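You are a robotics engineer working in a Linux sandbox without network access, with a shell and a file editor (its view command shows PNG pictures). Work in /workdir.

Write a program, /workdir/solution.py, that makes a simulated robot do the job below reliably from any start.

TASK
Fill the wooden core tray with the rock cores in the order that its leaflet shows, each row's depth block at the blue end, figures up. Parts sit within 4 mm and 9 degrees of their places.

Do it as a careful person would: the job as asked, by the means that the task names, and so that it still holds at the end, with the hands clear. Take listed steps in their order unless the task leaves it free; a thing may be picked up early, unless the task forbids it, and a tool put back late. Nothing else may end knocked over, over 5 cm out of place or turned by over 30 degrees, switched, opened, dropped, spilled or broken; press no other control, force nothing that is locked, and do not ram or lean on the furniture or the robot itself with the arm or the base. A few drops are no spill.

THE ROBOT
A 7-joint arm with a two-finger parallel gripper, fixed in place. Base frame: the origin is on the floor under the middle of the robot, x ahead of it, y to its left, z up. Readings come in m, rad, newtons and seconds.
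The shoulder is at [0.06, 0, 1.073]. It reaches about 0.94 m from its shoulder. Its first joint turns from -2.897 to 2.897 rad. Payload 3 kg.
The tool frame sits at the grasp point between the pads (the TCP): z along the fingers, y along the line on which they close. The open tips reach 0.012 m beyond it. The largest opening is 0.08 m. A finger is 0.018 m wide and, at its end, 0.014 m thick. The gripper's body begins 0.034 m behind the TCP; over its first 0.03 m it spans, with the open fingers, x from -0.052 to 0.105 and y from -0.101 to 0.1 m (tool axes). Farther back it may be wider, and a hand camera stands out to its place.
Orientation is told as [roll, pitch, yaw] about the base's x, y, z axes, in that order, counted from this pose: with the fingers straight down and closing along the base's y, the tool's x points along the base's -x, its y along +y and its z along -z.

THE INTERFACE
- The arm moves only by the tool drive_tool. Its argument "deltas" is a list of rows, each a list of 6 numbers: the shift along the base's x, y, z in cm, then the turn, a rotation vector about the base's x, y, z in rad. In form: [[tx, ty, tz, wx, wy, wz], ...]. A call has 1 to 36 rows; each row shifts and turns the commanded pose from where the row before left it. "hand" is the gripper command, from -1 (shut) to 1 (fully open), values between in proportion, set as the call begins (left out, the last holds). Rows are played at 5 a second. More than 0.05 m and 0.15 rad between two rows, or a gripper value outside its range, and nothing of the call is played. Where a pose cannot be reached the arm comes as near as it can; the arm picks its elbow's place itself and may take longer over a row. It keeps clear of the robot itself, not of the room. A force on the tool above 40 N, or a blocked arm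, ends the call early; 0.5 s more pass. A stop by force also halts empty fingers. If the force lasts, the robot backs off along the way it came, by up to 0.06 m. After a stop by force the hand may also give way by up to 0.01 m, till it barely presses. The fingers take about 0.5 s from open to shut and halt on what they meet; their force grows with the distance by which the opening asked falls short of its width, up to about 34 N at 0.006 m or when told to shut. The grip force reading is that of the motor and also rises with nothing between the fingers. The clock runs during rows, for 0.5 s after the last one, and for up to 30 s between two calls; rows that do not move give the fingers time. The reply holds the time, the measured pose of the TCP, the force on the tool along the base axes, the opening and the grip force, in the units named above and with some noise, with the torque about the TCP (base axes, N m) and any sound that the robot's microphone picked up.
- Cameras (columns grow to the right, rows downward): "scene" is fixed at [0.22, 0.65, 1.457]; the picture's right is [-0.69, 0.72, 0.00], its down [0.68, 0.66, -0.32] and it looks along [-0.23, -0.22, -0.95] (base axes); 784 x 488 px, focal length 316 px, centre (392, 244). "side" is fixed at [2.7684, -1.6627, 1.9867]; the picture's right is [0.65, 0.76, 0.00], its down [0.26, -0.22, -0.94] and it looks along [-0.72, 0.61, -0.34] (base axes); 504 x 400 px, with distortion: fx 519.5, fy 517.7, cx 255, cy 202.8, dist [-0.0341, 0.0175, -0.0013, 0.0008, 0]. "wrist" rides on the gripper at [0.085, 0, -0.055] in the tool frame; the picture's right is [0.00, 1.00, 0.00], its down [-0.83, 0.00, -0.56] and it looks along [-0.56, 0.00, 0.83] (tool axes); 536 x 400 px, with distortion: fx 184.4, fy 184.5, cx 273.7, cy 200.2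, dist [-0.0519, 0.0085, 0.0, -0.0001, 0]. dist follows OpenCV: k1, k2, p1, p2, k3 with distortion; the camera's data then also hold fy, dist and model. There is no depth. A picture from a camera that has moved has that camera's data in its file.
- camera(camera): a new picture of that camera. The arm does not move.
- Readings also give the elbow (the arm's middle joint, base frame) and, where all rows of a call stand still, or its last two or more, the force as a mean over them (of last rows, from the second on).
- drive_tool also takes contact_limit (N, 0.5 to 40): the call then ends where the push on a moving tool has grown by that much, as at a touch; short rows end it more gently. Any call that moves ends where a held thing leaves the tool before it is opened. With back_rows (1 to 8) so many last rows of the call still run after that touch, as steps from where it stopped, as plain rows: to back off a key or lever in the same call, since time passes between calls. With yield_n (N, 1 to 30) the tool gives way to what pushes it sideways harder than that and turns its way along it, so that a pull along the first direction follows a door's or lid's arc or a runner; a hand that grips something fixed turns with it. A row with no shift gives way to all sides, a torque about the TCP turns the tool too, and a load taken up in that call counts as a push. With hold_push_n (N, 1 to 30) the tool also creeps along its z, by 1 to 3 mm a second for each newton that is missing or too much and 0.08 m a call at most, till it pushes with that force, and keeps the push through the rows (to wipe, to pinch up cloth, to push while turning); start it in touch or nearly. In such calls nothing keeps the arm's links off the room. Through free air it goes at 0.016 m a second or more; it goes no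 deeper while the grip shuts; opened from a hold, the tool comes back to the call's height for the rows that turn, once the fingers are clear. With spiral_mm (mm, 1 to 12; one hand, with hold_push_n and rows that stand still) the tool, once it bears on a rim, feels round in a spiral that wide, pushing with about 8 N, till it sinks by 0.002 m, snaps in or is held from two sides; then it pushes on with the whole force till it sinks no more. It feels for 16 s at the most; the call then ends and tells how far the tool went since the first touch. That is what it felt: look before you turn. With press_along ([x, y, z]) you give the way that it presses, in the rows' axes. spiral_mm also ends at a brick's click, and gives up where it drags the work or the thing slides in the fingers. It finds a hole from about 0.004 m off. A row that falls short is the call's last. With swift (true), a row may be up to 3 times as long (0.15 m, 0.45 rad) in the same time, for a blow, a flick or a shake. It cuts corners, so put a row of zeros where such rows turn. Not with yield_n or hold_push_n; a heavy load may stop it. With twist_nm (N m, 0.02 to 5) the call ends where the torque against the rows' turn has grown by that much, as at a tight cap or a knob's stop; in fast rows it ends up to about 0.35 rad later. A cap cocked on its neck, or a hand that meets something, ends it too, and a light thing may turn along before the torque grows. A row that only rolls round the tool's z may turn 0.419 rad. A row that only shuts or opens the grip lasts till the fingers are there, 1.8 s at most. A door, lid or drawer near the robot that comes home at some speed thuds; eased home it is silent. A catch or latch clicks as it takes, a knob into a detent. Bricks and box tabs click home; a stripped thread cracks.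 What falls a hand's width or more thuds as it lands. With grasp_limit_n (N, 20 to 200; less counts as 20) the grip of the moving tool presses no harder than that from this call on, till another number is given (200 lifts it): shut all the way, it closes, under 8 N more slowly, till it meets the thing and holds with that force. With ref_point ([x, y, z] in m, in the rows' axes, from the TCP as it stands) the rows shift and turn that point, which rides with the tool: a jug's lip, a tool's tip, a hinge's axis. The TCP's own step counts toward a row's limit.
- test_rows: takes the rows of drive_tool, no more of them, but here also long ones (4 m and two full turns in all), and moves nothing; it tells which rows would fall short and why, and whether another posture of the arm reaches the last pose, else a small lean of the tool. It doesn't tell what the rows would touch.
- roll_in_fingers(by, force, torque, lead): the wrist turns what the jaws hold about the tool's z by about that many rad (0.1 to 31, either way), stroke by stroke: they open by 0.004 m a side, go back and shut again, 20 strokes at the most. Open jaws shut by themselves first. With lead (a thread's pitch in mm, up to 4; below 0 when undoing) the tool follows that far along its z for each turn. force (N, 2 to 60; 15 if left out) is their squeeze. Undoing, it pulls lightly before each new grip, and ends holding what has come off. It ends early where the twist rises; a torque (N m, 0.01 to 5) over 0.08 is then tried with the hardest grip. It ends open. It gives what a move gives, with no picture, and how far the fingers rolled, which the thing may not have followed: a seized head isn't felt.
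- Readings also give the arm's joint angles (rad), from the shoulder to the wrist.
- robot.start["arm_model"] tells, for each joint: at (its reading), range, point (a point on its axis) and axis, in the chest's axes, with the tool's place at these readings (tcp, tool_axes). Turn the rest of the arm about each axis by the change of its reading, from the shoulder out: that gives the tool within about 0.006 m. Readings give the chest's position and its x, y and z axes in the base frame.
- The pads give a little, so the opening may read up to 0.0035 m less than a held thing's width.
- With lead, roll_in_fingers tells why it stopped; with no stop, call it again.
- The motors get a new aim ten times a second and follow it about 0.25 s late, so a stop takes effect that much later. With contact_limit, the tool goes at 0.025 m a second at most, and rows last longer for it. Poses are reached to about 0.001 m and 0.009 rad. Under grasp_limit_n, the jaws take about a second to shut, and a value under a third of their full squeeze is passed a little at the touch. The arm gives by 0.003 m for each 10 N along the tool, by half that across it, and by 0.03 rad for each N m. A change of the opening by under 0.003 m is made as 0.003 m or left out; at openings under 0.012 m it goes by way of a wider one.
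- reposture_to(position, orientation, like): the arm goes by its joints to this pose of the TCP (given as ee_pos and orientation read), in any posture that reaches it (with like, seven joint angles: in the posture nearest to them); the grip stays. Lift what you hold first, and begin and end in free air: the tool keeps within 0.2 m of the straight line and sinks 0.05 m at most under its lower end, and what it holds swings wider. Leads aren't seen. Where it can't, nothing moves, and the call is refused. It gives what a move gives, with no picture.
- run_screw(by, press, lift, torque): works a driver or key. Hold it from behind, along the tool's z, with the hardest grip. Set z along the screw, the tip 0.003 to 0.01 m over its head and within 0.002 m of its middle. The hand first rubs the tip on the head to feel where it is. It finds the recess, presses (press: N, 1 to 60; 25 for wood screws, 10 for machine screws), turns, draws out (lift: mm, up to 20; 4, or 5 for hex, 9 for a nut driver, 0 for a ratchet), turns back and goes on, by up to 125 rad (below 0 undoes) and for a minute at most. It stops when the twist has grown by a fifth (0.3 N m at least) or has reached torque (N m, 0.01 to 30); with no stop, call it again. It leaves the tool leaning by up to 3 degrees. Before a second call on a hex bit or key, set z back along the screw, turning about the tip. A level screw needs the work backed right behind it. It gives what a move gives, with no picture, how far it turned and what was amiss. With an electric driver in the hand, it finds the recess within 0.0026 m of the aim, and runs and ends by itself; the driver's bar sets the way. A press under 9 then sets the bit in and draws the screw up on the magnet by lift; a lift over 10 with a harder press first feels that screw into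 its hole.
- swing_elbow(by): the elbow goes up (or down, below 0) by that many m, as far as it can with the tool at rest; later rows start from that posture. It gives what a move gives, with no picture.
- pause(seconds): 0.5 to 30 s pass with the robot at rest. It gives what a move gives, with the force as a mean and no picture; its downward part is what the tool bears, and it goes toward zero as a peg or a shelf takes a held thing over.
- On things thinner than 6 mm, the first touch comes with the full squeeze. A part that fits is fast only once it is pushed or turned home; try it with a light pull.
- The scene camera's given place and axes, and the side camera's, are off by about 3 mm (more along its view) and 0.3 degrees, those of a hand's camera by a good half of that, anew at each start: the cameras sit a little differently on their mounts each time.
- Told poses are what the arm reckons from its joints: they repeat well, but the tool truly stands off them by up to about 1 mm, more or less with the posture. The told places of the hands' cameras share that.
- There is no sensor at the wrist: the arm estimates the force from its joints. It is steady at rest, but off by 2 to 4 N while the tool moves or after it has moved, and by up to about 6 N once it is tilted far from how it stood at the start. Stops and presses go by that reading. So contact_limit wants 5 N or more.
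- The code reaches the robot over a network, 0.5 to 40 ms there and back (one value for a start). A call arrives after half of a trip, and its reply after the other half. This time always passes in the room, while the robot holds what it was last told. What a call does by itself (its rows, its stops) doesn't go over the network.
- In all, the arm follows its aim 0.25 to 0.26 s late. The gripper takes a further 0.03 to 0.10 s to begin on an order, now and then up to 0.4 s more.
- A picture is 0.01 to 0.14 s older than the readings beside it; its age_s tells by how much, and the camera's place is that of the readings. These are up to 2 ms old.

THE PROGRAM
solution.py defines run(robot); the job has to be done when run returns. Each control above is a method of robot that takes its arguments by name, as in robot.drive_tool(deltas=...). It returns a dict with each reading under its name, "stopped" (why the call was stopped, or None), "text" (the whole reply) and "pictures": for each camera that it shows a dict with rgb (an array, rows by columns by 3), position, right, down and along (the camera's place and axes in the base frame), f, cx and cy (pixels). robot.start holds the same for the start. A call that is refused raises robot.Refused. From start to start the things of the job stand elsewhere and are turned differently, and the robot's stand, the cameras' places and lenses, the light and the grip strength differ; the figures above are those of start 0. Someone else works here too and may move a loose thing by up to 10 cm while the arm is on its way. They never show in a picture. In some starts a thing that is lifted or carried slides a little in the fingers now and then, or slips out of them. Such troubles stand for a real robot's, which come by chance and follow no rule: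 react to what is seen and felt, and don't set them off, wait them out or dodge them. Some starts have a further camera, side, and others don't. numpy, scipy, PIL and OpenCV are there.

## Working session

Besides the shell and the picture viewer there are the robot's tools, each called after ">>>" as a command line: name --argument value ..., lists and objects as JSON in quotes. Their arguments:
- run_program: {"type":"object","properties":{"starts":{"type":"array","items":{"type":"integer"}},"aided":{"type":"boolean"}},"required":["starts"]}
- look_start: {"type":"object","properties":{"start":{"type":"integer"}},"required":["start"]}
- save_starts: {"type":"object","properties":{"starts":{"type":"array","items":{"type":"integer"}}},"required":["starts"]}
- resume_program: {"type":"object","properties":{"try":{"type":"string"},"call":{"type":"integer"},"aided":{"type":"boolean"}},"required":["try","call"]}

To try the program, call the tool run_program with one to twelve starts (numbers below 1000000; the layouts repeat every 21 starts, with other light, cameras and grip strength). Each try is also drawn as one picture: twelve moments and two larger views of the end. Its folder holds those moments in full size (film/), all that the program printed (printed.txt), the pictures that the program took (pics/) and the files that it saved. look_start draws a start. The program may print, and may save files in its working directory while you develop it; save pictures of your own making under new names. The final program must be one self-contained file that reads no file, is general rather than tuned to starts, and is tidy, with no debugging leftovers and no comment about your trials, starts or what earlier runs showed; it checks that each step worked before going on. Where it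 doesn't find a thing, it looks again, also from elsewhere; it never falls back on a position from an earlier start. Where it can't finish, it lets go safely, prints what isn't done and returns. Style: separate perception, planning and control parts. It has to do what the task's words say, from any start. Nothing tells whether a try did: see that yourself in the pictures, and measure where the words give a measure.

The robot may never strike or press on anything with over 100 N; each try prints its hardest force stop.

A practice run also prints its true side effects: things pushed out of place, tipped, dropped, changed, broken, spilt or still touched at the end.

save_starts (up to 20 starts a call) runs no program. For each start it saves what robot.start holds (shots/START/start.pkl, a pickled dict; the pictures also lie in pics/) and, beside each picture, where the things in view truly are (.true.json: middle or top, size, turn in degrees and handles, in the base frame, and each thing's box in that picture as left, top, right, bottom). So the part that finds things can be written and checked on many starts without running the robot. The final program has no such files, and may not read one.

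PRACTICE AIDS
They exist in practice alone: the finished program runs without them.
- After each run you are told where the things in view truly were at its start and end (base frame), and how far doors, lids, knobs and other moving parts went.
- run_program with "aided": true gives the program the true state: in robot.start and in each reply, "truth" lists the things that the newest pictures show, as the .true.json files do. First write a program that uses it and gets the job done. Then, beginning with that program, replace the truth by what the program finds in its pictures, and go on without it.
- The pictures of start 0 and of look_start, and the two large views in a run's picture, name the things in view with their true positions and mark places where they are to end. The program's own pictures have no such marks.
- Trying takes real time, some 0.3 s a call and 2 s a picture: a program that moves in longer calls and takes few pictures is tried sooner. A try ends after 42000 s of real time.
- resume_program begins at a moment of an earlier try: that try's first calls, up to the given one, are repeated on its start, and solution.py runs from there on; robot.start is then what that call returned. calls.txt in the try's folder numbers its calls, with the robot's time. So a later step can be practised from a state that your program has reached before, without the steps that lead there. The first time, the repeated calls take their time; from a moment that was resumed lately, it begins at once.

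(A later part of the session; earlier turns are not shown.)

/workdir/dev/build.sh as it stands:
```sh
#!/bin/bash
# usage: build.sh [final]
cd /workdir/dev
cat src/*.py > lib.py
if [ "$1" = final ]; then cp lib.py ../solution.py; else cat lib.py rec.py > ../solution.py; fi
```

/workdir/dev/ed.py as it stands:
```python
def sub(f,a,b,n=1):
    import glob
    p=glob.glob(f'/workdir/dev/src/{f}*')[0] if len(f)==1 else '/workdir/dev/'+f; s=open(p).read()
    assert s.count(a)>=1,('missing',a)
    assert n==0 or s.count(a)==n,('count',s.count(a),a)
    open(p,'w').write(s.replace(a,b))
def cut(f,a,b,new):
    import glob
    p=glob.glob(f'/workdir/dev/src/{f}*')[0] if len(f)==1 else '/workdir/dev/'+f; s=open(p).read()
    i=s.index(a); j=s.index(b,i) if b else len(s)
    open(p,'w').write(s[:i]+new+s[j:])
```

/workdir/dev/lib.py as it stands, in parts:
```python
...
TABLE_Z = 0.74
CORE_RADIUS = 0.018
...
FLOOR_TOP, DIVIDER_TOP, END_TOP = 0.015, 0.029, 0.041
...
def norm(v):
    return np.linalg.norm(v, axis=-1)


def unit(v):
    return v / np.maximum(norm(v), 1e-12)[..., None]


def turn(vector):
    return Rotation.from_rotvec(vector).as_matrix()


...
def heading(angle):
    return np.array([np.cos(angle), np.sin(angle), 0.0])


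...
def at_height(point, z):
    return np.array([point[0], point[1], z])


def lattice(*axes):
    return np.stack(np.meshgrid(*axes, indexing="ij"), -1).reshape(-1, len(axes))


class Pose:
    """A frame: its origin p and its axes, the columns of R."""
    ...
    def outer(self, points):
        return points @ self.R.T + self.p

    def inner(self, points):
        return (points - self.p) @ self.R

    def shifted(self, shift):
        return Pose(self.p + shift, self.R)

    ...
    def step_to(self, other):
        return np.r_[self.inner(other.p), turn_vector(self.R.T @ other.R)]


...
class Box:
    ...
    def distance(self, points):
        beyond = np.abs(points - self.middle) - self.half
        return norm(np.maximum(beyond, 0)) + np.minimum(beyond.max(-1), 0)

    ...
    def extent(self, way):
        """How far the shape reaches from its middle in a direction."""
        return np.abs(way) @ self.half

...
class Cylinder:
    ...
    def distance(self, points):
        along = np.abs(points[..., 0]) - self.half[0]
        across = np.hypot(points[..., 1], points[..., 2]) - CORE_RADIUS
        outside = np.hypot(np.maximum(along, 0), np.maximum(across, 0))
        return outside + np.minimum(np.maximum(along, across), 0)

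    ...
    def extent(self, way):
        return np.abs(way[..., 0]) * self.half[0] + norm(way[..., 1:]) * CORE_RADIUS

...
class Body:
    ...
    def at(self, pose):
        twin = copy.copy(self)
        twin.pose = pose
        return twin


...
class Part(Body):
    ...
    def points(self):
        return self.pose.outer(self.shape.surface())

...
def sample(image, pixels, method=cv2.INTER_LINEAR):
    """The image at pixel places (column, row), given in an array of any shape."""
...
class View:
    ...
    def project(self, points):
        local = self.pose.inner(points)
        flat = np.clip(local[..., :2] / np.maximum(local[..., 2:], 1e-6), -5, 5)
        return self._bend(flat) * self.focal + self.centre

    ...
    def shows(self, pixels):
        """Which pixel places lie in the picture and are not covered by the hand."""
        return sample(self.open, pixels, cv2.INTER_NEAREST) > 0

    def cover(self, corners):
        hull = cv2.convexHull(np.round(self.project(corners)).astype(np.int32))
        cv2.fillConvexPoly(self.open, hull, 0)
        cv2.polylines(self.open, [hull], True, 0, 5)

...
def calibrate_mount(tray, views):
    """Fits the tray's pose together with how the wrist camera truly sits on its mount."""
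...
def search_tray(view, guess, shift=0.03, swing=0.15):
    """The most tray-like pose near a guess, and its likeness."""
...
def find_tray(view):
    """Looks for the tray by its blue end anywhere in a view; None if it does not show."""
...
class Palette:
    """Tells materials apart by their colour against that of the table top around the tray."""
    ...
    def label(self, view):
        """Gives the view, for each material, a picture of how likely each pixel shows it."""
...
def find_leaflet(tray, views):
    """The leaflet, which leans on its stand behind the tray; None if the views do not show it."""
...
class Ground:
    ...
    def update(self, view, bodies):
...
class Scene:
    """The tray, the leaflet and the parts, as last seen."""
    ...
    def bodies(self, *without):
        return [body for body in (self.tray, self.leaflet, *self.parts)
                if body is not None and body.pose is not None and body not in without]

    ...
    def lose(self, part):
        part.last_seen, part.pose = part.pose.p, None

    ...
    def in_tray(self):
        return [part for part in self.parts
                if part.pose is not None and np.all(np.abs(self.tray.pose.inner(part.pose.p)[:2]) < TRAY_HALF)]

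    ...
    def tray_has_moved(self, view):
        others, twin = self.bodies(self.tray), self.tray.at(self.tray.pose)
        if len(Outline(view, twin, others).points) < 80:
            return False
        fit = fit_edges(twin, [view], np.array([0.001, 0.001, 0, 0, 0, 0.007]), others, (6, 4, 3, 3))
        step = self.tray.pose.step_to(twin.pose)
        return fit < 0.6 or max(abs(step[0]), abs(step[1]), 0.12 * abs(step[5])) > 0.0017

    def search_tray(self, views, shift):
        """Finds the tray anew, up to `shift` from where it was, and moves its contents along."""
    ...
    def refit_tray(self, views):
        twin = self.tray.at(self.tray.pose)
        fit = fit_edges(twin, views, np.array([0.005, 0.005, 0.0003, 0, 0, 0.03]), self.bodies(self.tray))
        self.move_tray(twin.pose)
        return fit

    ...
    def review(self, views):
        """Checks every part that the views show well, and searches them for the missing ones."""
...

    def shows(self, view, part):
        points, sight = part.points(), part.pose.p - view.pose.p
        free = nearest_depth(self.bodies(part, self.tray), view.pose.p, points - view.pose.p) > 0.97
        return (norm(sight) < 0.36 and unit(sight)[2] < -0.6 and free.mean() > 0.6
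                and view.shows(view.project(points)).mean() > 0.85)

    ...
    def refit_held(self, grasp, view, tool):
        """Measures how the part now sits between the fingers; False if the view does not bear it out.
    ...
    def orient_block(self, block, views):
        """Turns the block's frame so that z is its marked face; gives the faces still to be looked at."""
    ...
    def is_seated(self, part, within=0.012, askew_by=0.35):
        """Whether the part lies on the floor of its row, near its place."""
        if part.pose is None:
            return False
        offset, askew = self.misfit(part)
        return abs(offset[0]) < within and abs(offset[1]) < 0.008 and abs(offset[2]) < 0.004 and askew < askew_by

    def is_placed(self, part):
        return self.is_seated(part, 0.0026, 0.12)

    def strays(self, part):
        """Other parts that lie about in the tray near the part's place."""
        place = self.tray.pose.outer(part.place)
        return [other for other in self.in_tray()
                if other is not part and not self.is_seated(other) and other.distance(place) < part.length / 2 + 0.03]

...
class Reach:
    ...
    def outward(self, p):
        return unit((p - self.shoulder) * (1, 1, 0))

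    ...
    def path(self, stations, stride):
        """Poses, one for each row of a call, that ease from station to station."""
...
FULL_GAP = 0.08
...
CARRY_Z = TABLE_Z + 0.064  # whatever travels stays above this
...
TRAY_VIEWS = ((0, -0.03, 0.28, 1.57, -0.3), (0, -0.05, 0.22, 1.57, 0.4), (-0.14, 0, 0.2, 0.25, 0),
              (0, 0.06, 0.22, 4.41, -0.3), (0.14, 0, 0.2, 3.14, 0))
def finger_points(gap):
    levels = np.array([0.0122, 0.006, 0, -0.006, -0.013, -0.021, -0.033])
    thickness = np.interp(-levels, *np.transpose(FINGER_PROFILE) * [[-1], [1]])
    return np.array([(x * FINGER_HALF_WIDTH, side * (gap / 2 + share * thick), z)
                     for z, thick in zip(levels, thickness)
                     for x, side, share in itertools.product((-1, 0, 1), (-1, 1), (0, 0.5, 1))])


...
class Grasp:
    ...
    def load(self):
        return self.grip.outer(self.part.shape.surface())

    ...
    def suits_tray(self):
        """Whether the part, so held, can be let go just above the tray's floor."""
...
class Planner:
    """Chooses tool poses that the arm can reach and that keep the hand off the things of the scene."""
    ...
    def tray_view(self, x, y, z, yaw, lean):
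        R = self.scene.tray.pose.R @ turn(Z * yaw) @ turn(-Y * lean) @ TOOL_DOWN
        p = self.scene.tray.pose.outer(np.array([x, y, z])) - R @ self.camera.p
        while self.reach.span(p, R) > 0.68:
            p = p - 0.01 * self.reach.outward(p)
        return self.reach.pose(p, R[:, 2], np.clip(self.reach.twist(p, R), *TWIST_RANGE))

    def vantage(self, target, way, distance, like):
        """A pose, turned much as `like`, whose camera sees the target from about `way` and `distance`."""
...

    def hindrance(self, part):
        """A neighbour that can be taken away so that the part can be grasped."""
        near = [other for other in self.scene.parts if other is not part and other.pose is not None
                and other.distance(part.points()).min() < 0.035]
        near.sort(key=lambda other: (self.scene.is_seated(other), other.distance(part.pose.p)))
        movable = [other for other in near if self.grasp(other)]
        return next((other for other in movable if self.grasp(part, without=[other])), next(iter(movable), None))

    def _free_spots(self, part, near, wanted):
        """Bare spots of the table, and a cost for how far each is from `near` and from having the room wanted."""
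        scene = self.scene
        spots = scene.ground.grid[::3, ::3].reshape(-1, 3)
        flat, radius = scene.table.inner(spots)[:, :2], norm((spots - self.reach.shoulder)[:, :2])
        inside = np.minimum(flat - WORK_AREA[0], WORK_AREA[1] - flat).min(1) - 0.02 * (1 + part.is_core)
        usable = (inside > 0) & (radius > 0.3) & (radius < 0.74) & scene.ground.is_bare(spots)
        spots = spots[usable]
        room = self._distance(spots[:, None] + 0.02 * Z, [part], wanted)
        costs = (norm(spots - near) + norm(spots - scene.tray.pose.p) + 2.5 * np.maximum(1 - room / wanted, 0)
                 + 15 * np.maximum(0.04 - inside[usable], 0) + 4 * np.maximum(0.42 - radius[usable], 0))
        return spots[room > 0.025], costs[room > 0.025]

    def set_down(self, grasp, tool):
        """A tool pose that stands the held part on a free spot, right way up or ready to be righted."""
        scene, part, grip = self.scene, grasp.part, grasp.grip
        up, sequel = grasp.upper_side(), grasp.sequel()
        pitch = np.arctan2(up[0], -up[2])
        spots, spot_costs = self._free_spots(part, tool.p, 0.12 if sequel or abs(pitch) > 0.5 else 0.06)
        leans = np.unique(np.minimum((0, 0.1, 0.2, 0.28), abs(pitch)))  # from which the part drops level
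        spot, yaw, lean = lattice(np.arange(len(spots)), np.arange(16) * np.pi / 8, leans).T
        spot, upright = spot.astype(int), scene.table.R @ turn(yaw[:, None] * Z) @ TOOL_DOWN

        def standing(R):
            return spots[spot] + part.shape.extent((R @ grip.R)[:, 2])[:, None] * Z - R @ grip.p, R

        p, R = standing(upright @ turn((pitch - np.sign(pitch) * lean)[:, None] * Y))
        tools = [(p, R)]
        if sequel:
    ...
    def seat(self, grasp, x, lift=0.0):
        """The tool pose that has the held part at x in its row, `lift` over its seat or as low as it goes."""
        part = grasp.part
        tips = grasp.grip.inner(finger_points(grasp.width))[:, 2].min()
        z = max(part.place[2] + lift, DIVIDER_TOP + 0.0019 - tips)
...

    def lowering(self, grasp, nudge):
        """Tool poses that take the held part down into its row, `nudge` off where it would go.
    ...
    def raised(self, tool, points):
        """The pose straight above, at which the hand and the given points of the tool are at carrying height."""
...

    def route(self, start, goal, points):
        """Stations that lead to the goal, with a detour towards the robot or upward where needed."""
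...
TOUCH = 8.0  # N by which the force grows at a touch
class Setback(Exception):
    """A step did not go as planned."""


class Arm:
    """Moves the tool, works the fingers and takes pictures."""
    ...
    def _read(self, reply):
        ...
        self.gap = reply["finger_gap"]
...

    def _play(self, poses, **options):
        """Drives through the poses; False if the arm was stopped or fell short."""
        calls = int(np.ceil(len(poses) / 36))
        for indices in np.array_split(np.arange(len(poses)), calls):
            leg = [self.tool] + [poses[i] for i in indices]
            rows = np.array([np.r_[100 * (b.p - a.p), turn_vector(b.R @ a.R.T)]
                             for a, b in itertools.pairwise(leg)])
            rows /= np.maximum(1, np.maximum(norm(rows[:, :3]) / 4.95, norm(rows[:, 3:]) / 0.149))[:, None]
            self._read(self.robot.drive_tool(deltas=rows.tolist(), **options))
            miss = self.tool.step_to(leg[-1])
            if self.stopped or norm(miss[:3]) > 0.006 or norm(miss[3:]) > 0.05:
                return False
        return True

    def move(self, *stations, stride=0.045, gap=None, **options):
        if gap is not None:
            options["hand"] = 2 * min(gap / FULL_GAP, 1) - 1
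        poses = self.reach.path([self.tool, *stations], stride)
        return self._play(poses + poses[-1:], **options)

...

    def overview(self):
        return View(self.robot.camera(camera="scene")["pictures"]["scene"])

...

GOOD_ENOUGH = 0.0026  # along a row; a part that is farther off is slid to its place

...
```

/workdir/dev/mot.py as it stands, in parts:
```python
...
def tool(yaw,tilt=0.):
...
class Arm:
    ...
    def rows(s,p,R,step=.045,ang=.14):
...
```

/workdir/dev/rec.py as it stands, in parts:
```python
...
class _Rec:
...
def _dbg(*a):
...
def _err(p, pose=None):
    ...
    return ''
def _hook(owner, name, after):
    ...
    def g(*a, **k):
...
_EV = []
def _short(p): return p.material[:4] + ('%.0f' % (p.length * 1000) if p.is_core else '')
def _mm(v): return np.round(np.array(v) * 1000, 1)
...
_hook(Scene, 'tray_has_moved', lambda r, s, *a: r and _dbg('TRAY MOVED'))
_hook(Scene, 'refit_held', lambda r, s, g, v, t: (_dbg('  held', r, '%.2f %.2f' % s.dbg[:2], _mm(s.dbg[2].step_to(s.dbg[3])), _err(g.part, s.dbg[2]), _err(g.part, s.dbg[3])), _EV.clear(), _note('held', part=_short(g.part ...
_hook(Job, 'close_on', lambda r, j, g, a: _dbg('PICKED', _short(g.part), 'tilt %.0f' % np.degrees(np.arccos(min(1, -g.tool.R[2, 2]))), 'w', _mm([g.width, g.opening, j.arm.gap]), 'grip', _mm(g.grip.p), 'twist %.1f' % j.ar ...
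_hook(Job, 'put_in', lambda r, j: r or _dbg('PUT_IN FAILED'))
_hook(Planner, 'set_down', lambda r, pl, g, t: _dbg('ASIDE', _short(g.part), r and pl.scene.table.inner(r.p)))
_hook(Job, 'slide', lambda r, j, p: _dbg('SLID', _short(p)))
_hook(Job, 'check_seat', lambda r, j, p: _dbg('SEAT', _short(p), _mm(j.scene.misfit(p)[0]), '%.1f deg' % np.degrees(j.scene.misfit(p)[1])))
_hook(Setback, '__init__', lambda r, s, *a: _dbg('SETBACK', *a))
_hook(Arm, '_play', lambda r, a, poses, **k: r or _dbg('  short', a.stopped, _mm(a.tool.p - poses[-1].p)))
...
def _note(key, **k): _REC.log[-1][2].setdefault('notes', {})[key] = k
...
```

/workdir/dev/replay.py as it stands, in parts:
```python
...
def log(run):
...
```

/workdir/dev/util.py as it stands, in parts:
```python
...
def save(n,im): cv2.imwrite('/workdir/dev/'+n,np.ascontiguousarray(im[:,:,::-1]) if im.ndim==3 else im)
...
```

```bash
cd /workdir/dev && python - <<'E'
from ed import *
sub('i','''        leans = np.unique(np.minimum((0, 0.1, 0.2, 0.28), abs(pitch)))  # from which the part drops level
''','''        tipping = np.arctan2(*part.shape.extent(np.array([np.cross(Y, up), up]) @ grip.R))
        leans = np.unique(np.minimum(np.linspace(0, 0.62 * tipping, 4), abs(pitch)))  # from which it drops level
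''')
sub('i','15 * np.maximum(0.04 - inside[usable], 0)','15 * np.maximum(0.07 - inside[usable], 0)')
sub('k','''            self._read(self.robot.drive_tool(deltas=rows.tolist(), **options))
''','''            self._drive(rows, **options)
''')
sub('k','''    def _play(self, poses, **options):''','''    def _drive(self, rows, gap=None, **options):
        if gap is not None:
            options["hand"] = 2 * min(gap / FULL_GAP, 1) - 1
        try:
            self._read(self.robot.drive_tool(deltas=rows.tolist(), **options))
        except self.robot.Refused as refusal:
            raise Setback(f"a move was refused ({refusal})") from refusal

    def _play(self, poses, **options):''')
cut('k','    def move(','    def overview(','''    def move(self, *stations, stride=0.045, **options):
        poses = self.reach.path([self.tool, *stations], stride)
        return self._play(poses + poses[-1:], **options)

    def feel_to(self, *stations):
        """Moves slowly and stops at a touch."""
        return self.move(*stations, stride=0.005, contact_limit=TOUCH)

    def wipe_to(self, pose):
        """Moves level while pressing down lightly."""
        level = Pose(at_height(pose.p, self.tool.p[2]), pose.R)
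        self.move(level, stride=0.003, hold_push_n=TOUCH, press_along=[0, 0, -1])

    def set_gap(self, gap):
        self._drive(np.zeros((3 if gap else 4, 6)), gap)

''')
cut('m','GOOD_ENOUGH',None,'''ROUNDS, TRIES = 4, 9  # rounds of filling and inspecting, and tries for each part in a round


class Job:
    """Brings the parts into the tray one by one and checks each step."""

    def __init__(self, robot):
        self.arm = Arm(robot)
        self.scene = Scene()
        self.planner = Planner(self.scene, self.arm.reach, self.arm.camera)
        self.held = None

    # ---- moving about ----

    def setback_at(self, pose, reason):
        self.planner.failures.append(pose)
        return Setback(reason)

    def tool_points(self):
        """Points of the fingers and of what they hold."""
        return np.vstack([finger_points(self.arm.gap), self.held.load() if self.held else finger_points(FULL_GAP)])

    def check_grip(self):
        if self.held and self.arm.gap < self.held.width - 0.008:
            part, self.held = self.held.part, None
            part.last_seen = at_height(self.arm.tool.p, TABLE_Z + CORE_RADIUS)
            raise Setback(f"the {part.name} left the fingers")

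    def rise(self):
        goal = self.planner.raised(self.arm.tool, self.tool_points())
        if goal.p[2] > self.arm.tool.p[2] + 0.002:
            self.arm.move(goal, stride=0.012)
        self.check_grip()

    def travel(self, goal):
        self.rise()
        stations = self.planner.route(self.arm.tool, goal, self.tool_points())
        arrived = self.arm.move(*stations, stride=0.02) if self.held else self.arm.move(*stations, gap=FULL_GAP)
        self.check_grip()
        if not arrived:
            raise self.setback_at(goal, f"the arm did not arrive ({self.arm.stopped or 'it fell short'})")

    # ---- looking ----

    def look(self):
        view = self.scene.palette.label(self.arm.look())
        if self.held:
            view.cover(self.arm.tool.outer(self.held.load()))
        return view

    def look_at(self, target, way=Z, distance=0.16, like=None):
        """A list with a view of the target; empty if the camera cannot be brought there."""
        pose = self.planner.vantage(target, unit(way), distance, like or self.arm.tool)
        if pose is None:
            return []
        self.travel(pose)
        return [self.look()]

    def look_round(self, target, distance=0.2):
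        """Views of the target from three sides."""
        ways = [Z + 0.5 * self.scene.table.R @ heading(angle) for angle in (0.4, -1.57, 2.7)]
        return [view for way in ways for view in self.look_at(target, way, distance)]

    def spot_tray(self):
        """Finds the tray roughly, if need be with the arm swung aside."""
        arm, start = self.arm, self.arm.tool
        for swing in (0, 0.4, -0.4, 0.8, -0.8):
            around = Pose(arm.reach.shoulder, turn(Z * swing)) @ Pose(-arm.reach.shoulder)
            if swing:
                arm.move(around @ start.shifted(-0.08 * arm.reach.outward(start.p)), stride=0.02)
            for take in (arm.overview, arm.look):
                pose = find_tray(take())
                if pose is not None:
                    return pose
        raise Setback("the tray is nowhere to be seen")

    def measure_tray(self):
        """Measures the tray, the wrist camera's mount, the light and the leaflet."""
        scene = self.scene
        for _ in range(3):
            scene.tray.pose, self.arm.mount, views = self.spot_tray(), Pose(), []
            for place in TRAY_VIEWS:
                self.arm.move(self.planner.tray_view(*place), gap=FULL_GAP)
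                views.append(self.arm.look())
            scene.palette = Palette(scene.tray, views)
            scene.search_tray([scene.palette.label(view) for view in views], 0.02)
            self.arm.mount, fit = calibrate_mount(scene.tray, views)
            if fit > 0.65:
                scene.table, scene.leaflet = scene.tray.pose, find_leaflet(scene.tray, views)
                return views
        raise Setback("the tray could not be measured")

    def remeasure_tray(self):
        scene = self.scene
        for shift in (0.02, 0.12, 0.12):
            views = self.look_round(scene.tray.pose.p, 0.25)
            scene.search_tray(views, shift)
            if scene.refit_tray(views) > 0.65:
                return views
        raise Setback("the tray could not be measured")

    def survey(self, views, offset=0.0):
        """Looks over the whole table."""
        scene = self.scene
        for x, y in ((0.27, -0.15), (0.47, -0.12), (0.42, 0.08), (0, -0.15),
                     (-0.25, -0.15), (-0.47, -0.12), (-0.45, 0.12), (-0.28, 0.1)):
            target = scene.table.outer(np.array([x, y, 0.02]) * (1 + offset, 1 + 3 * offset, 1))
            views = views + self.look_at(target, Z + 2 * offset * scene.table.R[:, 0], 0.24)
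        scene.leaflet = find_leaflet(scene.tray.at(scene.table), views) or scene.leaflet
        scene.review(views)

    def take_stock(self, part):
        """Looks at all that is round a part, and all over the table if the part is not there."""
        spot = part.last_seen if part.pose is None else part.pose.p
        if spot is not None:
            views = self.look_round(spot)
            if sum(map(self.scene.tray_has_moved, views)) > 1:
                views += self.remeasure_tray()
            self.scene.review(views)
        for offset in (0, 0.25):
            if part.pose is None:
                self.survey(self.remeasure_tray(), offset)
        if part.pose is None:
            raise Setback(f"the {part.name} is nowhere to be seen", lasting=True)

    def confirm(self, part, views):
        if not views or not self.scene.confirm(part, views):
            raise Setback(f"the {part.name} is not where it was")

    def examine(self, part, views):
        """Measures a part and its neighbours, and finds out on which face a block has its figures."""
        scene = self.scene
        self.confirm(part, views)
        for face in [] if part.is_core else scene.orient_block(part, views):
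            views = views + self.look_at(part.pose.p, face + 0.9 * Z)
            if not scene.orient_block(part, views):
                break
        for other in scene.neighbours(part, 0.045):
            good = [view for view in views if scene.shows(view, other)]
            if good:
                self.confirm(other, good)
        scene.ground.update(views[-1], scene.bodies())
        return views

    def check_seat(self, part):
        views = self.look_at(part.pose.p, distance=0.15)
        if views and self.scene.tray_has_moved(views[0]):
            self.remeasure_tray()
        self.examine(part, views)

    def inspect(self):
        """Measures the tray and all that is in it from close by."""
        scene = self.scene
        spots = ((-0.11, 0.03, 0.03), (-0.08, -0.03, 0.03), (0, 0, 0.03), (0.08, 0.03, 0.03), (0.08, -0.03, 0.03))
        views = [view for spot in spots for view in self.look_at(scene.tray.pose.outer(np.array(spot)))]
        scene.search_tray(views, 0.01)
        scene.refit_tray(views)
        scene.review(views)
        for part in scene.in_tray():
            if not part.is_core:
                scene.orient_block(part, views)

    # ---- handling ----

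    def approach(self, part):
        """Brings the hand over the part; gives the grasp that the last look bears out, if there is one."""
        planner = self.planner
        grasp = planner.grasp(part)
        views = self.examine(part, self.look_at(part.pose.p, like=grasp and grasp.tool))
        for count in range(3):
            grasp = planner.grasp(part)
            if grasp is None:
                break
            above = planner.raised(grasp.tool.shifted(0.03 * Z), finger_points(FULL_GAP))
            miss = self.arm.tool.step_to(above)
            if count and norm(miss[:3]) < 0.02 and norm(miss[3:]) < 0.3:
                break
            self.travel(above)
            if count < 2:
                views = views + [self.look()]
                if self.scene.shows(views[-1], part, steepness=0.3):
                    self.confirm(part, views[-1:])
                self.confirm(part, views)
        return grasp

    def close_on(self, grasp):
        arm, part = self.arm, grasp.part
        above = self.planner.raised(grasp.tool.shifted(0.03 * Z), finger_points(FULL_GAP))
        arm.move(above, above, above, gap=grasp.opening)
        arm.feel_to(grasp.tool)
        if norm(arm.tool.p - grasp.tool.p) > 0.0035:
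            raise self.setback_at(grasp.tool, f"the hand met something on its way to the {part.name}")
        arm.set_gap(0)
        if abs(arm.gap - grasp.width) > 0.0045:
            arm.set_gap(grasp.opening)
            raise self.setback_at(grasp.tool, f"the fingers did not close on the {part.name}")
        grasp.grip.p = arm.tool.inner(part.pose.p) * (1, 0, 1)
        self.held = grasp
        self.scene.lose(part)

    def let_go(self, spare):
        grasp, self.held = self.held, None
        grasp.part.pose = self.arm.tool @ grasp.grip
        for extra in (0, 0.003):
            if self.arm.gap < grasp.width + 0.002:
                self.arm.set_gap(grasp.width + spare + extra)
        self.rise()

    def put_aside(self):
        """Stands the held part on a free spot, to be taken anew."""
        arm, grasp = self.arm, self.held
        self.rise()
        goal = self.planner.set_down(grasp, arm.tool) or grasp.tool
        self.travel(self.planner.raised(goal, self.tool_points()))
        lowest = arm.tool.outer(grasp.load())[:, 2].min()
        self.scene.refit_held(grasp, self.scene.palette.label(arm.look()), arm.tool)
        arm.feel_to(goal.shifted(Z * max(lowest - arm.tool.outer(grasp.load())[:, 2].min() - 0.001, 0)))
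        self.check_grip()
        self.let_go(0.008)
        self.examine(grasp.part, self.look_round(grasp.part.pose.p, 0.17))

    def put_in(self):
        """Lowers the held part into its row; False if it has to be put aside instead."""
        scene, planner, arm, grasp = self.scene, self.planner, self.arm, self.held
        part, nudge = grasp.part, 0
        for _ in range(3):
            self.travel(planner.seat(grasp, part.place[0], CARRY_Z - TABLE_Z - FLOOR_TOP))
            view = scene.palette.label(arm.look())
            if not scene.refit_held(grasp, view, arm.tool) or not grasp.suits_tray():
                return False
            view.cover(arm.tool.outer(grasp.load()))
            if scene.tray_has_moved(view):
                self.remeasure_tray()
                self.travel(planner.seat(grasp, part.place[0], CARRY_Z - TABLE_Z - FLOOR_TOP))
            top, *way, seat = planner.lowering(grasp, nudge)
            if arm.move(top, stride=0.01) and arm.feel_to(*way):
                arm.feel_to(seat)
            self.check_grip()
            short = arm.tool.p[2] - seat.p[2]
            if short < 0.006:
                self.let_go(0.004)
                part.pose = Pose(at_height(part.pose.p, scene.tray.pose.outer(part.place)[2]), scene.tray.pose.R)
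                return True
            on_end_wall = abs(short - END_TOP + FLOOR_TOP) < 0.005
            nudge += -0.0012 * np.sign(part.place[0]) if on_end_wall else 0.0008
        return False

    def slide(self):
        """Slides the held part, which lies in its row, to its place."""
        self.arm.feel_to(self.planner.seat(self.held, self.held.part.place[0], 0.001))
        self.check_grip()
        self.let_go(0.004)

    def take_away(self, part):
        """Puts a part aside, or makes room for doing so."""
        grasp = self.approach(part)
        if grasp is None:
            return self.drag(part)
        self.close_on(grasp)
        self.put_aside()

    def drag(self, part):
        stroke = self.planner.drag(part)
        if stroke is None:
            raise Setback(f"the {part.name} cannot be grasped", lasting=True)
        start, end = stroke
        self.travel(self.planner.raised(start, finger_points(FULL_GAP)))
        self.arm.set_gap(0)
        self.arm.feel_to(start.shifted(-0.002 * Z))
        if norm(self.arm.tool.p - start.p) > 0.005:
            raise self.setback_at(start, f"the hand met something on its way to the {part.name}")
        self.arm.wipe_to(end)
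        part.pose = part.pose.shifted(0.7 * (end.p - start.p))
        self.take_stock(part)

    def bring(self, part):
        """One step that takes the part towards its place."""
        scene = self.scene
        if scene.strays(part):
            return self.take_away(scene.strays(part)[0])
        grasp = self.approach(part)
        if scene.is_placed(part):
            return
        if grasp is None:
            other = self.planner.hindrance(part)
            return self.take_away(other) if other else self.drag(part)
        seated = scene.is_seated(part)
        self.close_on(grasp)
        if seated and grasp.suits_tray():
            self.slide()
        elif not (grasp.suits_tray() and self.put_in()):
            return self.put_aside()
        self.check_seat(part)

    # ---- the whole job ----

    def work_round(self):
        """Works on the first part that is not in its place, until none is left that is worth a try."""
        tries, upset = dict.fromkeys(self.scene.parts, 0), False
        while part := next((part for part in self.scene.undone() if tries[part] < TRIES), None):
            tries[part] += 1
            try:
                if self.held:
                    self.put_aside()
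                if upset or part.pose is None:
                    self.take_stock(part)
                upset = False
                self.bring(part)
            except Setback as setback:
                print(f"Setback: {setback}.")
                upset = True
                tries[part] += TRIES // 2 * setback.lasting

    def fill(self):
        self.survey(self.measure_tray())
        for _ in range(ROUNDS):
            self.work_round()
            self.inspect()
            if not self.scene.undone():
                break

    def stand_clear(self):
        """Sets down what the hand may still hold, and lifts the hand off the table."""
        if self.held:
            self.arm.feel_to(self.arm.tool.shifted(Z * (TABLE_Z - self.arm.tool.outer(self.held.load())[:, 2].min())))
            self.let_go(0.008)
        self.rise()


def run(robot):
    job = Job(robot)
    for step in (job.fill, job.stand_clear):
        try:
            step()
        except Setback as setback:
            print(f"Stopped: {setback}.")
    undone = ", ".join(part.name for part in job.scene.undone())
    print(f"Not in place: {undone}." if undone else "All depth blocks and cores are in their places.")
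''')
sub('k','''    """A step did not go as planned."""
''','''    """A step did not go as planned; `lasting` if trying again at once is unlikely to help."""

    def __init__(self, reason, lasting=False):
        super().__init__(reason)
        self.lasting = lasting
''')
sub('g','''    def strays(self, part):''','''    def undone(self):
        return [part for part in self.parts if not self.is_placed(part)]

    def neighbours(self, part, within):
        """The other parts that are so near to a part, the nearest first."""
        gaps = {other: other.distance(part.points()).min() for other in self.parts if other is not part and other.pose}
        return sorted((other for other in gaps if gaps[other] < within), key=gaps.get)

    def strays(self, part):''')
sub('g','def shows(self, view, part):','def shows(self, view, part, steepness=0.6):')
sub('g','unit(sight)[2] < -0.6','unit(sight)[2] < -steepness')
cut('i','    def hindrance(','    def _free_spots(','''    def hindrance(self, part):
        """A neighbour that is best taken away so that the part can be grasped; None if dragging is better."""
        movable = [other for other in self.scene.neighbours(part, 0.035) if self.grasp(other)]
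        movable.sort(key=lambda other: (self.scene.is_seated(other), self.grasp(part, [other]) is None))
        if movable and not (self.scene.is_seated(movable[0]) and self.drag(part)):
            return movable[0]
        return None

''')
# dev hooks
cut('rec.py',"_hook(Scene, 'refit_held'","_hook(Job, 'close_on'",'''_rh = Scene.refit_held
def _refit(s, g, v, t):
    a = t @ g.grip; del _EV[:]; r = _rh(s, g, v, t); b = t @ g.grip
    _dbg('  held', r, _EV[-3:], _mm(a.step_to(b))[[0, 2, 4]], _err(g.part, b)); del _EV[:]; _note('held', part=_short(g.part), exp=(a.p, a.R), found=(b.p, b.R)); return r
Scene.refit_held = _refit
_hook(Arm, 'wipe_to', lambda r, a, p: _dbg('DRAGGED', _mm(a.tool.p - p.p)))
''')
sub('rec.py',"lambda r, j, p: _dbg('SLID', _short(p))","lambda r, j: _dbg('SLID')")
sub('rec.py',"lambda r, s, *a: _dbg('SETBACK', *a)","lambda r, s, *a, **k: _dbg('SETBACK', *a)")
sub('rep.py','SLID|','SLID|DRAGGED|')
E
./build.sh; python -m pyflakes lib.py 2>&1 | head; python -c "import lib"; cp -r src src_v3
```

```text
python3.13: No module named pyflakes
```

>>> run_program --starts '[1,13,4,3]' --aided true

```text
start 1: the program ran to its end; ended at 608 s after 351 calls; force stops 0; side effects: none; picture: runs/011_start1/film.png
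truly, at the start (base frame, m): red depth block middle [0.304, 0.191, 0.759], turned 2.0 degrees; long sandstone core middle [0.018, 0.612, 0.766], turned -45.0 degrees; short sandstone core middle [0.432, 0.104, 0.758], turned -86.0 degrees; medium sandstone core middle [0.355, 0.669, 0.758], turned -73.0 degrees; medium limestone core middle [0.145, 0.583, 0.766], turned -45.0 degrees; yellow depth block middle [0.15, 0.389, 0.759], turned 139.0 degrees; short limestone core middle [0.046, 0.484, 0.766], turned -45.0 degrees; long limestone core middle [0.644, 0.179, 0.766], turned -30.0 degrees; short schist core middle [0.067, 0.661, 0.766], turned -45.0 degrees; long schist core middle [0.376, 0.127, 0.758], turned -157.0 degrees; white depth block middle [0.09, 0.391, 0.759], turned -136.0 degrees; long basalt core middle [0.599, 0.352, 0.763], turned 93.0 degrees; short basalt core middle [0.095, 0.534, 0.766], turned -45.0 degrees; short granite core middle [0.549, 0.234, 0.766], turned -30.0 degrees; long granite core middle [-0.032, 0.562, 0.766], turned -45.0 degrees; gneiss core middle [0.307, 0.768, 0.758], turned -157.0 degrees
truly, at the end (base frame, m): red depth block middle [0.284, 0.551, 0.774], turned 45.0 degrees; long sandstone core middle [0.324, 0.511, 0.773], turned -45.0 degrees; short sandstone core middle [0.372, 0.462, 0.773], turned -46.0 degrees; medium sandstone core middle [0.411, 0.424, 0.773], turned -45.0 degrees; medium limestone core middle [0.46, 0.374, 0.773], turned -46.0 degrees; yellow depth block middle [0.244, 0.512, 0.774], turned 45.0 degrees; short limestone core middle [0.268, 0.489, 0.773], turned -44.0 degrees; long limestone core middle [0.321, 0.437, 0.773], turned -45.0 degrees; short schist core middle [0.372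, 0.384, 0.773], turned -45.0 degrees; long schist core middle [0.419, 0.338, 0.773], turned -45.0 degrees; white depth block middle [0.205, 0.473, 0.774], turned -135.0 degrees; long basalt core middle [0.235, 0.441, 0.773], turned 135.0 degrees; short basalt core middle [0.276, 0.403, 0.773], turned -46.0 degrees; short granite core middle [0.304, 0.373, 0.773], turned -45.0 degrees; long granite core middle [0.345, 0.333, 0.773], turned -45.0 degrees; gneiss core middle [0.39, 0.288, 0.773], turned 135.0 degrees
Setback: the white depth block is not where it was.
Setback: the 40 mm granite core left the fingers.
All depth blocks and cores are in their places.

start 13: the program ran to its end; ended at 610 s after 350 calls; force stops 0; side effects: none; picture: runs/011_start13/film.png
truly, at the start (base frame, m): red depth block middle [0.29, 0.262, 0.759], turned -139.0 degrees; long sandstone core middle [0.056, 0.731, 0.766], turned -55.0 degrees; short sandstone core middle [0.437, 0.039, 0.758], turned 171.0 degrees; medium sandstone core middle [0.234, 0.721, 0.766], turned -55.0 degrees; medium limestone core middle [0.177, 0.681, 0.766], turned -55.0 degrees; yellow depth block middle [0.239, 0.319, 0.759], turned -14.0 degrees; short limestone core middle [0.031, 0.546, 0.762], turned -132.0 degrees; long limestone core middle [0.612, 0.136, 0.766], turned -68.0 degrees; short schist core middle [0.114, 0.771, 0.766], turned -55.0 degrees; long schist core middle [0.369, 0.165, 0.758], turned -91.0 degrees; white depth block middle [0.341, 0.212, 0.759], turned 84.0 degrees; long basalt core middle [0.635, 0.265, 0.766], turned -68.0 degrees; short basalt core middle [0.083, 0.387, 0.758], turned -169.0 degrees; short granite core middle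 [0.57, 0.238, 0.766], turned -68.0 degrees; long granite core middle [-0.001, 0.691, 0.766], turned -55.0 degrees; gneiss core middle [0.171, 0.812, 0.766], turned -55.0 degrees
truly, at the end (base frame, m): red depth block middle [0.284, 0.551, 0.774], turned -135.0 degrees; long sandstone core middle [0.325, 0.511, 0.773], turned -45.0 degrees; short sandstone core middle [0.374, 0.463, 0.773], turned -45.0 degrees; medium sandstone core middle [0.411, 0.424, 0.773], turned -45.0 degrees; medium limestone core middle [0.461, 0.374, 0.773], turned -45.0 degrees; yellow depth block middle [0.244, 0.514, 0.774], turned 45.0 degrees; short limestone core middle [0.268, 0.489, 0.773], turned 135.0 degrees; long limestone core middle [0.321, 0.437, 0.773], turned -45.0 degrees; short schist core middle [0.373, 0.385, 0.773], turned -45.0 degrees; long schist core middle [0.42, 0.337, 0.773], turned -45.0 degrees; white depth block middle [0.205, 0.475, 0.774], turned -135.0 degrees; long basalt core middle [0.236, 0.443, 0.773], turned -45.0 degrees; short basalt core middle [0.275, 0.404, 0.773], turned 135.0 degrees; short granite core middle [0.305, 0.374, 0.773], turned -45.0 degrees; long granite core middle [0.345, 0.333, 0.773], turned -45.0 degrees; gneiss core middle [0.389, 0.289, 0.773], turned -45.0 degrees
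Setback: the 40 mm sandstone core left the fingers.
Setback: the 40 mm sandstone core is not where it was.
Setback: the 65 mm sandstone core left the fingers.
All depth blocks and cores are in their places.

start 4: the program ran to its end; ended at 728 s after 394 calls; force stops 0; side effects: none; picture: runs/011_start4/film.png
truly, at the start (base frame, m): red depth block middle [0.54, 0.06, 0.759], turned -135.0 degrees; long sandstone core middle [0.333, 0.426, 0.766], turned -44.0 degrees; short sandstone core middle [0.734, -0.119, 0.758], turned -109.0 degrees; medium sandstone core middle [0.514, 0.524, 0.762], turned -171.0 degrees; medium limestone core middle [0.461, 0.4, 0.766], turned -44.0 degrees; yellow depth block middle [0.466, 0.117, 0.759], turned 59.0 degrees; short limestone core middle [0.321, 0.274, 0.763], turned -131.0 degrees; long limestone core middle [0.913, -0.05, 0.766], turned -67.0 degrees; short schist core middle [0.248, 0.486, 0.758], turned 25.0 degrees; long schist core middle [0.61, 0.005, 0.758], turned 137.0 degrees; white depth block middle [0.494, 0.183, 0.759], turned 109.0 degrees; long basalt core middle [0.934, 0.079, 0.766], turned -67.0 degrees; short basalt core middle [0.413, 0.35, 0.766], turned -44.0 degrees; short granite core middle [0.87, 0.051, 0.766], turned -67.0 degrees; long granite core middle [0.285, 0.375, 0.766], turned -44.0 degrees; gneiss core middle [0.476, 0.687, 0.758], turned -40.0 degrees
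truly, at the end (base frame, m): red depth block middle [0.602, 0.375, 0.774], turned -135.0 degrees; long sandstone core middle [0.644, 0.333, 0.773], turned -45.0 degrees; short sandstone core middle [0.692, 0.284, 0.773], turned -45.0 degrees; medium sandstone core middle [0.729, 0.247, 0.773], turned 135.0 degrees; medium limestone core middle [0.779, 0.197, 0.773], turned -45.0 degrees; yellow depth block middle [0.565, 0.336, 0.774], turned 45.0 degrees; short limestone core middle [0.588, 0.31, 0.773], turned -45.0 degrees; long limestone core middle [0.641, 0.261, 0.773], turned -44.0 degrees; short schist core middle [0.691, 0.208, 0.773], turned -44.0 degrees; long schist core middle [0.737, 0.161, 0.773], turned 135.0 degrees; white depth block middle [0.525, 0.297, 0.774], turned -135.0 degrees; long basalt core middle [0.556, 0.267, 0.773], turned -45.0 degrees; short basalt core middle [0.594, 0.226, 0.773], turned -45.0 degrees; short granite core middle [0.622, 0.196, 0.773], turned -45.0 degrees; long granite core middle [0.664, 0.156, 0.773], turned -45.0 degrees; gneiss core middle [0.707, 0.111, 0.773], turned -45.0 degrees
Setback: the hand met something on its way to the 68 mm basalt core.
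Setback: the hand met something on its way to the 68 mm basalt core.
All depth blocks and cores are in their places.

start 3: the program ran to its end; ended at 801 s after 437 calls; force stops 0; side effects: none; picture: runs/011_start3/film.png
truly, at the start (base frame, m): red depth block middle [0.445, -0.036, 0.759], turned -156.0 degrees; long sandstone core middle [0.537, 0.408, 0.766], turned -90.0 degrees; short sandstone core middle [0.454, -0.368, 0.766], turned -87.0 degrees; medium sandstone core middle [0.745, 0.37, 0.758], turned -104.0 degrees; medium limestone core middle [0.606, 0.298, 0.766], turned -90.0 degrees; yellow depth block middle [0.5, 0.197, 0.759], turned -100.0 degrees; short limestone core middle [0.466, 0.26, 0.766], turned 88.0 degrees; long limestone core middle [0.524, -0.365, 0.766], turned -87.0 degrees; short schist core middle [0.752, 0.551, 0.758], turned -135.0 degrees; long schist core middle [0.503, -0.116, 0.758], turned 81.0 degrees; white depth block middle [0.438, 0.116, 0.759], turned 20.0 degrees; long basalt core middle [0.589, -0.252, 0.766], turned -87.0 degrees; short basalt core middle [0.536, 0.298, 0.766], turned -90.0 degrees; short granite core middle [0.519, -0.255, 0.766], turned -87.0 degrees; long granite core middle [0.467, 0.409, 0.766], turned -90.0 degrees; gneiss core middle [0.85, 0.376, 0.758], turned -37.0 degrees
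truly, at the end (base frame, m): red depth block middle [0.69, 0.189, 0.774], turned 180.0 degrees; long sandstone core middle [0.691, 0.131, 0.773], turned -90.0 degrees; short sandstone core middle [0.69, 0.063, 0.773], turned -91.0 degrees; medium sandstone core middle [0.691, 0.007, 0.773], turned -90.0 degrees; medium limestone core middle [0.69, -0.064, 0.773], turned -90.0 degrees; yellow depth block middle [0.637, 0.191, 0.774], turned 180.0 degrees; short limestone core middle [0.635, 0.156, 0.773], turned 90.0 degrees; long limestone core middle [0.636, 0.082, 0.773], turned -90.0 degrees; short schist core middle [0.635, 0.008, 0.773], turned -89.0 degrees; long schist core middle [0.636, -0.057, 0.773], turned 91.0 degrees; white depth block middle [0.58, 0.19, 0.774], turned 0.0 degrees; long basalt core middle [0.579, 0.145, 0.773], turned -90.0 degrees; short basalt core middle [0.58, 0.09, 0.773], turned -90.0 degrees; short granite core middle [0.58, 0.049, 0.773], turned -90.0 degrees; long granite core middle [0.58, -0.008, 0.773], turned -90.0 degrees; gneiss core middle [0.578, -0.072, 0.773], turned -90.0 degrees
Setback: the white depth block left the fingers.
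Setback: the 68 mm basalt core left the fingers.
All depth blocks and cores are in their places.
```

```bash
cd /workdir/dev; python rep.py 011
```

```text
== 011_start13 [350] cpu 77.4508
   [35] Traceback (most recent call last):
   [52] Traceback (most recent call last):
   [69] Traceback (most recent call last):
   [86] Traceback (most recent call last):
   [103] Traceback (most recent call last):
   [104]   short row 7 the held thing left th [0.1, -0.2, -4.1]
   [104] SETBACK the 40 mm sandstone core left the fingers
   [114]      confirm sand40 False 2 [0.37, 0.36] none
   [114] SETBACK the 40 mm sandstone core is not where it was
   [127] Traceback (most recent call last):
   [144] Traceback (most recent call last):
   [145]   short row 5 the held thing left th [-0.4, 0.0, -22.5]
   [145] SETBACK the 65 mm sandstone core left the fingers
   [159] Traceback (most recent call last):
   [176] Traceback (most recent call last):
   [193] Traceback (most recent call last):
   [210] Traceback (most recent call last):
   [227] Traceback (most recent call last):
   [244] Traceback (most recent call last):
   [261] Traceback (most recent call last):
   [278] Traceback (most recent call last):
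   [295] Traceback (most recent call last):
   [312] Traceback (most recent call last):
   [329] Traceback (most recent call last):
   seen x -2.3 -0.1 -1.0 -0.1 0.1 -0.9 -1.4 -0.5 -1.1 -0.6 -0.4 -0.0 -1.3 -0.3 -0.2 -2.1 max xy 2.4
   true x -0.6 1.6 -0.4 0.7 0.1 -0.3 0.3 -0.6 0.0 -0.1 1.4 -0.3 -0.5 0.5 0.3 -0.9 max 1.9 maxy 1.9
== 011_start1 [351] cpu 78.6943
   [35] Traceback (most recent call last):
   [52] Traceback (most recent call last):
   [70]      confirm whit False 1 [0.32, 0.46] none
   [70] SETBACK the white depth block is not where it was
   [83] Traceback (most recent call last):
   [100] Traceback (most recent call last):
   [103] SLID
   [112] Traceback (most recent call last):
   [129] Traceback (most recent call last):
   [146] Traceback (most recent call last):
   [163] Traceback (most recent call last):
   [180] Traceback (most recent call last):
   [186]   short row 5 the force on the tool  [-0.3, -0.0, 1.0]
   [197] Traceback (most recent call last):
   [214] Traceback (most recent call last):
   [231] Traceback (most recent call last):
   [248] Traceback (most recent call last):
   [265] Traceback (most recent call last):
   [282] Traceback (most recent call last):
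   [284]   short row 4 the held thing left th [209.4, -119.9, 0.4]
   [284] SETBACK the 40 mm granite core left the fingers
   [297] Traceback (most recent call last):
   [314] Traceback (most recent call last):
   [331] Traceback (most recent call last):
   seen x -0.3 -0.4 0.2 -0.3 -1.0 -1.6 -1.9 -0.6 -0.6 -0.9 -1.3 -0.2 -0.4 -0.1 -0.2 -0.5 max xy 2.2
   true x 0.4 1.2 0.5 -0.4 -1.0 -0.7 -0.8 -1.1 -0.5 -0.6 -0.5 -0.1 0.3 -0.1 -0.3 -0.1 max 2.3 maxy 2.2
== 011_start4 [394] cpu 118.1634
   [28] review 13 missing ['gnei52']
   [35] Traceback (most recent call last):
   [52] Traceback (most recent call last):
   [73] Traceback (most recent call last):
   [90] Traceback (most recent call last):
   [115] Traceback (most recent call last):
   [132] Traceback (most recent call last):
   [149] Traceback (most recent call last):
   [166] Traceback (most recent call last):
   [187] Traceback (most recent call last):
   [204] Traceback (most recent call last):
   [221] Traceback (most recent call last):
   [237]   short row 14 the force on the tool  [0.2, 0.4, 5.4]
   [237] SETBACK the hand met something on its way to the 68 mm basalt core
   [244] review 3 missing ['gnei52']
   [250]   short row 14 the force on the tool  [-0.4, 0.8, 5.5]
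   [250] SETBACK the hand met something on its way to the 68 mm basalt core
   [257] review 3 missing ['gnei52']
   [264] Traceback (most recent call last):
   [265] ASIDE basa68 [0.2481, -0.1343, 0.0329]
   [283] Traceback (most recent call last):
   [300] Traceback (most recent call last):
   [317] Traceback (most recent call last):
   [334] Traceback (most recent call last):
   [373] Traceback (most recent call last):
   seen x -0.2 -0.5 1.1 1.0 0.7 1.5 -1.8 1.4 0.4 0.2 -0.9 0.4 0.3 -0.3 0.3 -1.5 max xy 2.3
   true x 1.4 -0.1 1.0 1.1 0.6 -1.3 -0.7 1.4 -0.2 -1.0 -0.9 -0.3 0.1 -0.3 0.3 -0.9 max 2.4 maxy 2.4
== 011_start3 [437] cpu 104.141
   [35] Traceback (most recent call last):
   [52] Traceback (most recent call last):
   [69] Traceback (most recent call last):
   [71]   short row 12 the held thing left th [-0.1, 0.2, -0.6]
   [71] SETBACK the white depth block left the fingers
   [86] Traceback (most recent call last):
   [87] ASIDE whit [-0.0697, -0.1578, 0.0315]
   [105] Traceback (most recent call last):
   [122] Traceback (most recent call last):
   [139] Traceback (most recent call last):
   [156] Traceback (most recent call last):
   [173] Traceback (most recent call last):
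   [190] Traceback (most recent call last):
   [207] Traceback (most recent call last):
   [224] Traceback (most recent call last):
   [225] ASIDE schi48 [0.2851, 0.1019, 0.0251]
   [244] Traceback (most recent call last):
   [261] Traceback (most recent call last):
   [278] Traceback (most recent call last):
   [280]   short row 17 the held thing left th [3.1, -140.4, 0.5]
   [280] SETBACK the 68 mm basalt core left the fingers
   [293] Traceback (most recent call last):
   [294] ASIDE basa68 [0.2605, 0.025, 0.0245]
   [312] Traceback (most recent call last):
   [329] Traceback (most recent call last):
   [346] Traceback (most recent call last):
   [363] Traceback (most recent call last):
   [380] Traceback (most recent call last):
   [397] Traceback (most recent call last):
   [398] ASIDE gnei52 [-0.4651, -0.0771, 0.0276]
   [416] Traceback (most recent call last):
   seen x -2.0 0.0 0.1 0.2 -1.6 0.9 1.1 -0.4 -0.7 -0.2 -1.6 0.2 0.1 0.1 -0.2 -0.7 max xy 2.6
   true x -1.1 0.9 0.2 0.8 -0.4 1.4 2.3 -0.7 -0.4 -0.1 -0.7 0.7 0.3 -0.1 -0.5 0.0 max 2.7 maxy 2.3
```

View /workdir/runs/011_start3/film.png

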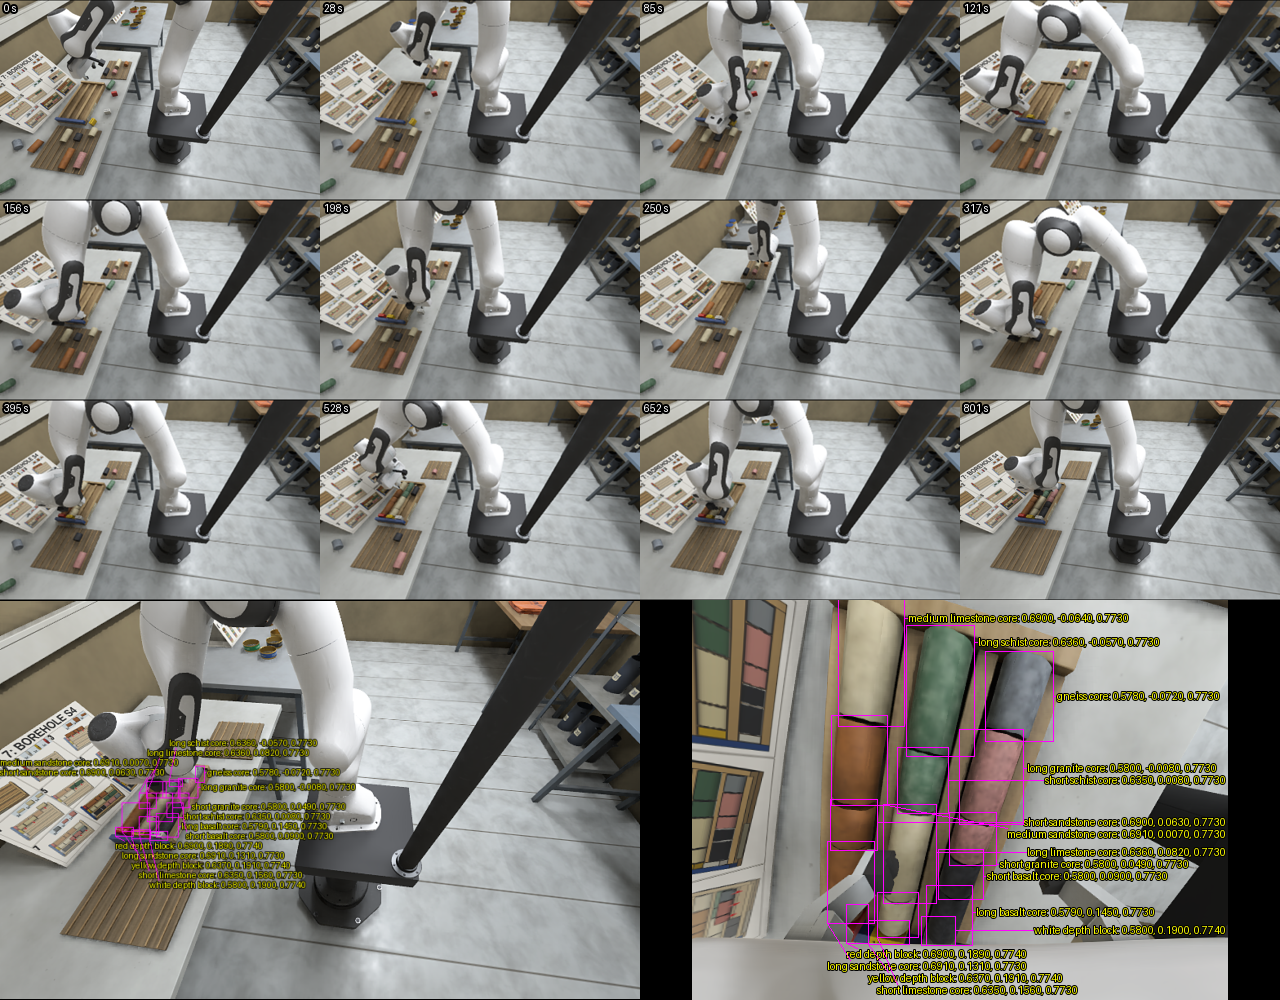

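```bash
cd /workdir/dev && python - <<'E'
from ed import *
sub('rec.py',"_hook(Job, 'close_on', lambda r, j, g, a:","_hook(Job, 'close_on', lambda r, j, g:")
from replay import *
best=[]
for run in ('011_start1','011_start3','011_start4'):
    L=log(run); calls=[i for i,(n,kw,d) in enumerate(L) if i>28 and n=='camera' and 'state' in d.get('notes',{})]
    st=L[calls[0]][2]['notes']['state']; lf=Pose(*st['leaflet']); arm,sc,V=views(L,calls)
    g=lf.outer(lattice(np.linspace(-.21,.21,1100),np.linspace(.1485,-.1485,778),[0]).reshape(1100,778,3).transpose(1,0,2))
    for v in V:
        v.pose=v.told@Pose(*st['mount']); c=lf.outer(lattice([-.2,-.14,-.08],[.04,.1],[0])); px=v.project(c)
        if v.shows(px).all(): best.append((cv2.contourArea(cv2.convexHull(px.astype(np.float32))),run,v.call,sample(v.rgb,v.project(g[:420,:560]),cv2.INTER_CUBIC)))
    best=sorted(best,key=lambda b:-b[0])[:2]
print([b[:3] for b in best]); util.save('o.png',np.clip(np.hstack([b[3] for b in best]),0,255).astype(np.uint8))
E
ls /workdir/dev/*.png /workdir/runs
```

```text
[]
/workdir/dev/l.png
/workdir/dev/m_a.png
/workdir/dev/m_b.png
/workdir/dev/m_c.png
/workdir/dev/m_d.png
/workdir/dev/o.png
/workdir/dev/t.png

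/workdir/runs:
003_start1
004_start1
005_start1
006_start0
006_start12
006_start13
006_start14
006_start18
006_start19
006_start2
006_start3
006_start4
006_start6
006_start7
007_start2
008_start2
009_start1
009_start13
009_start3
009_start4
010_start2
011_start1
011_start13
011_start3
011_start4Traceback (most recent call last):
  File "<stdin>", line 13, in <module>
    return _nx.concatenate(arrs, 1, dtype=dtype, casting=casting)
           ~~~~~~~~~~~~~~~^^^^^^^^^^^^^^^^^^^^^^^^^^^^^^^^^^^^^^^
ValueError: need at least one array to concatenate
```

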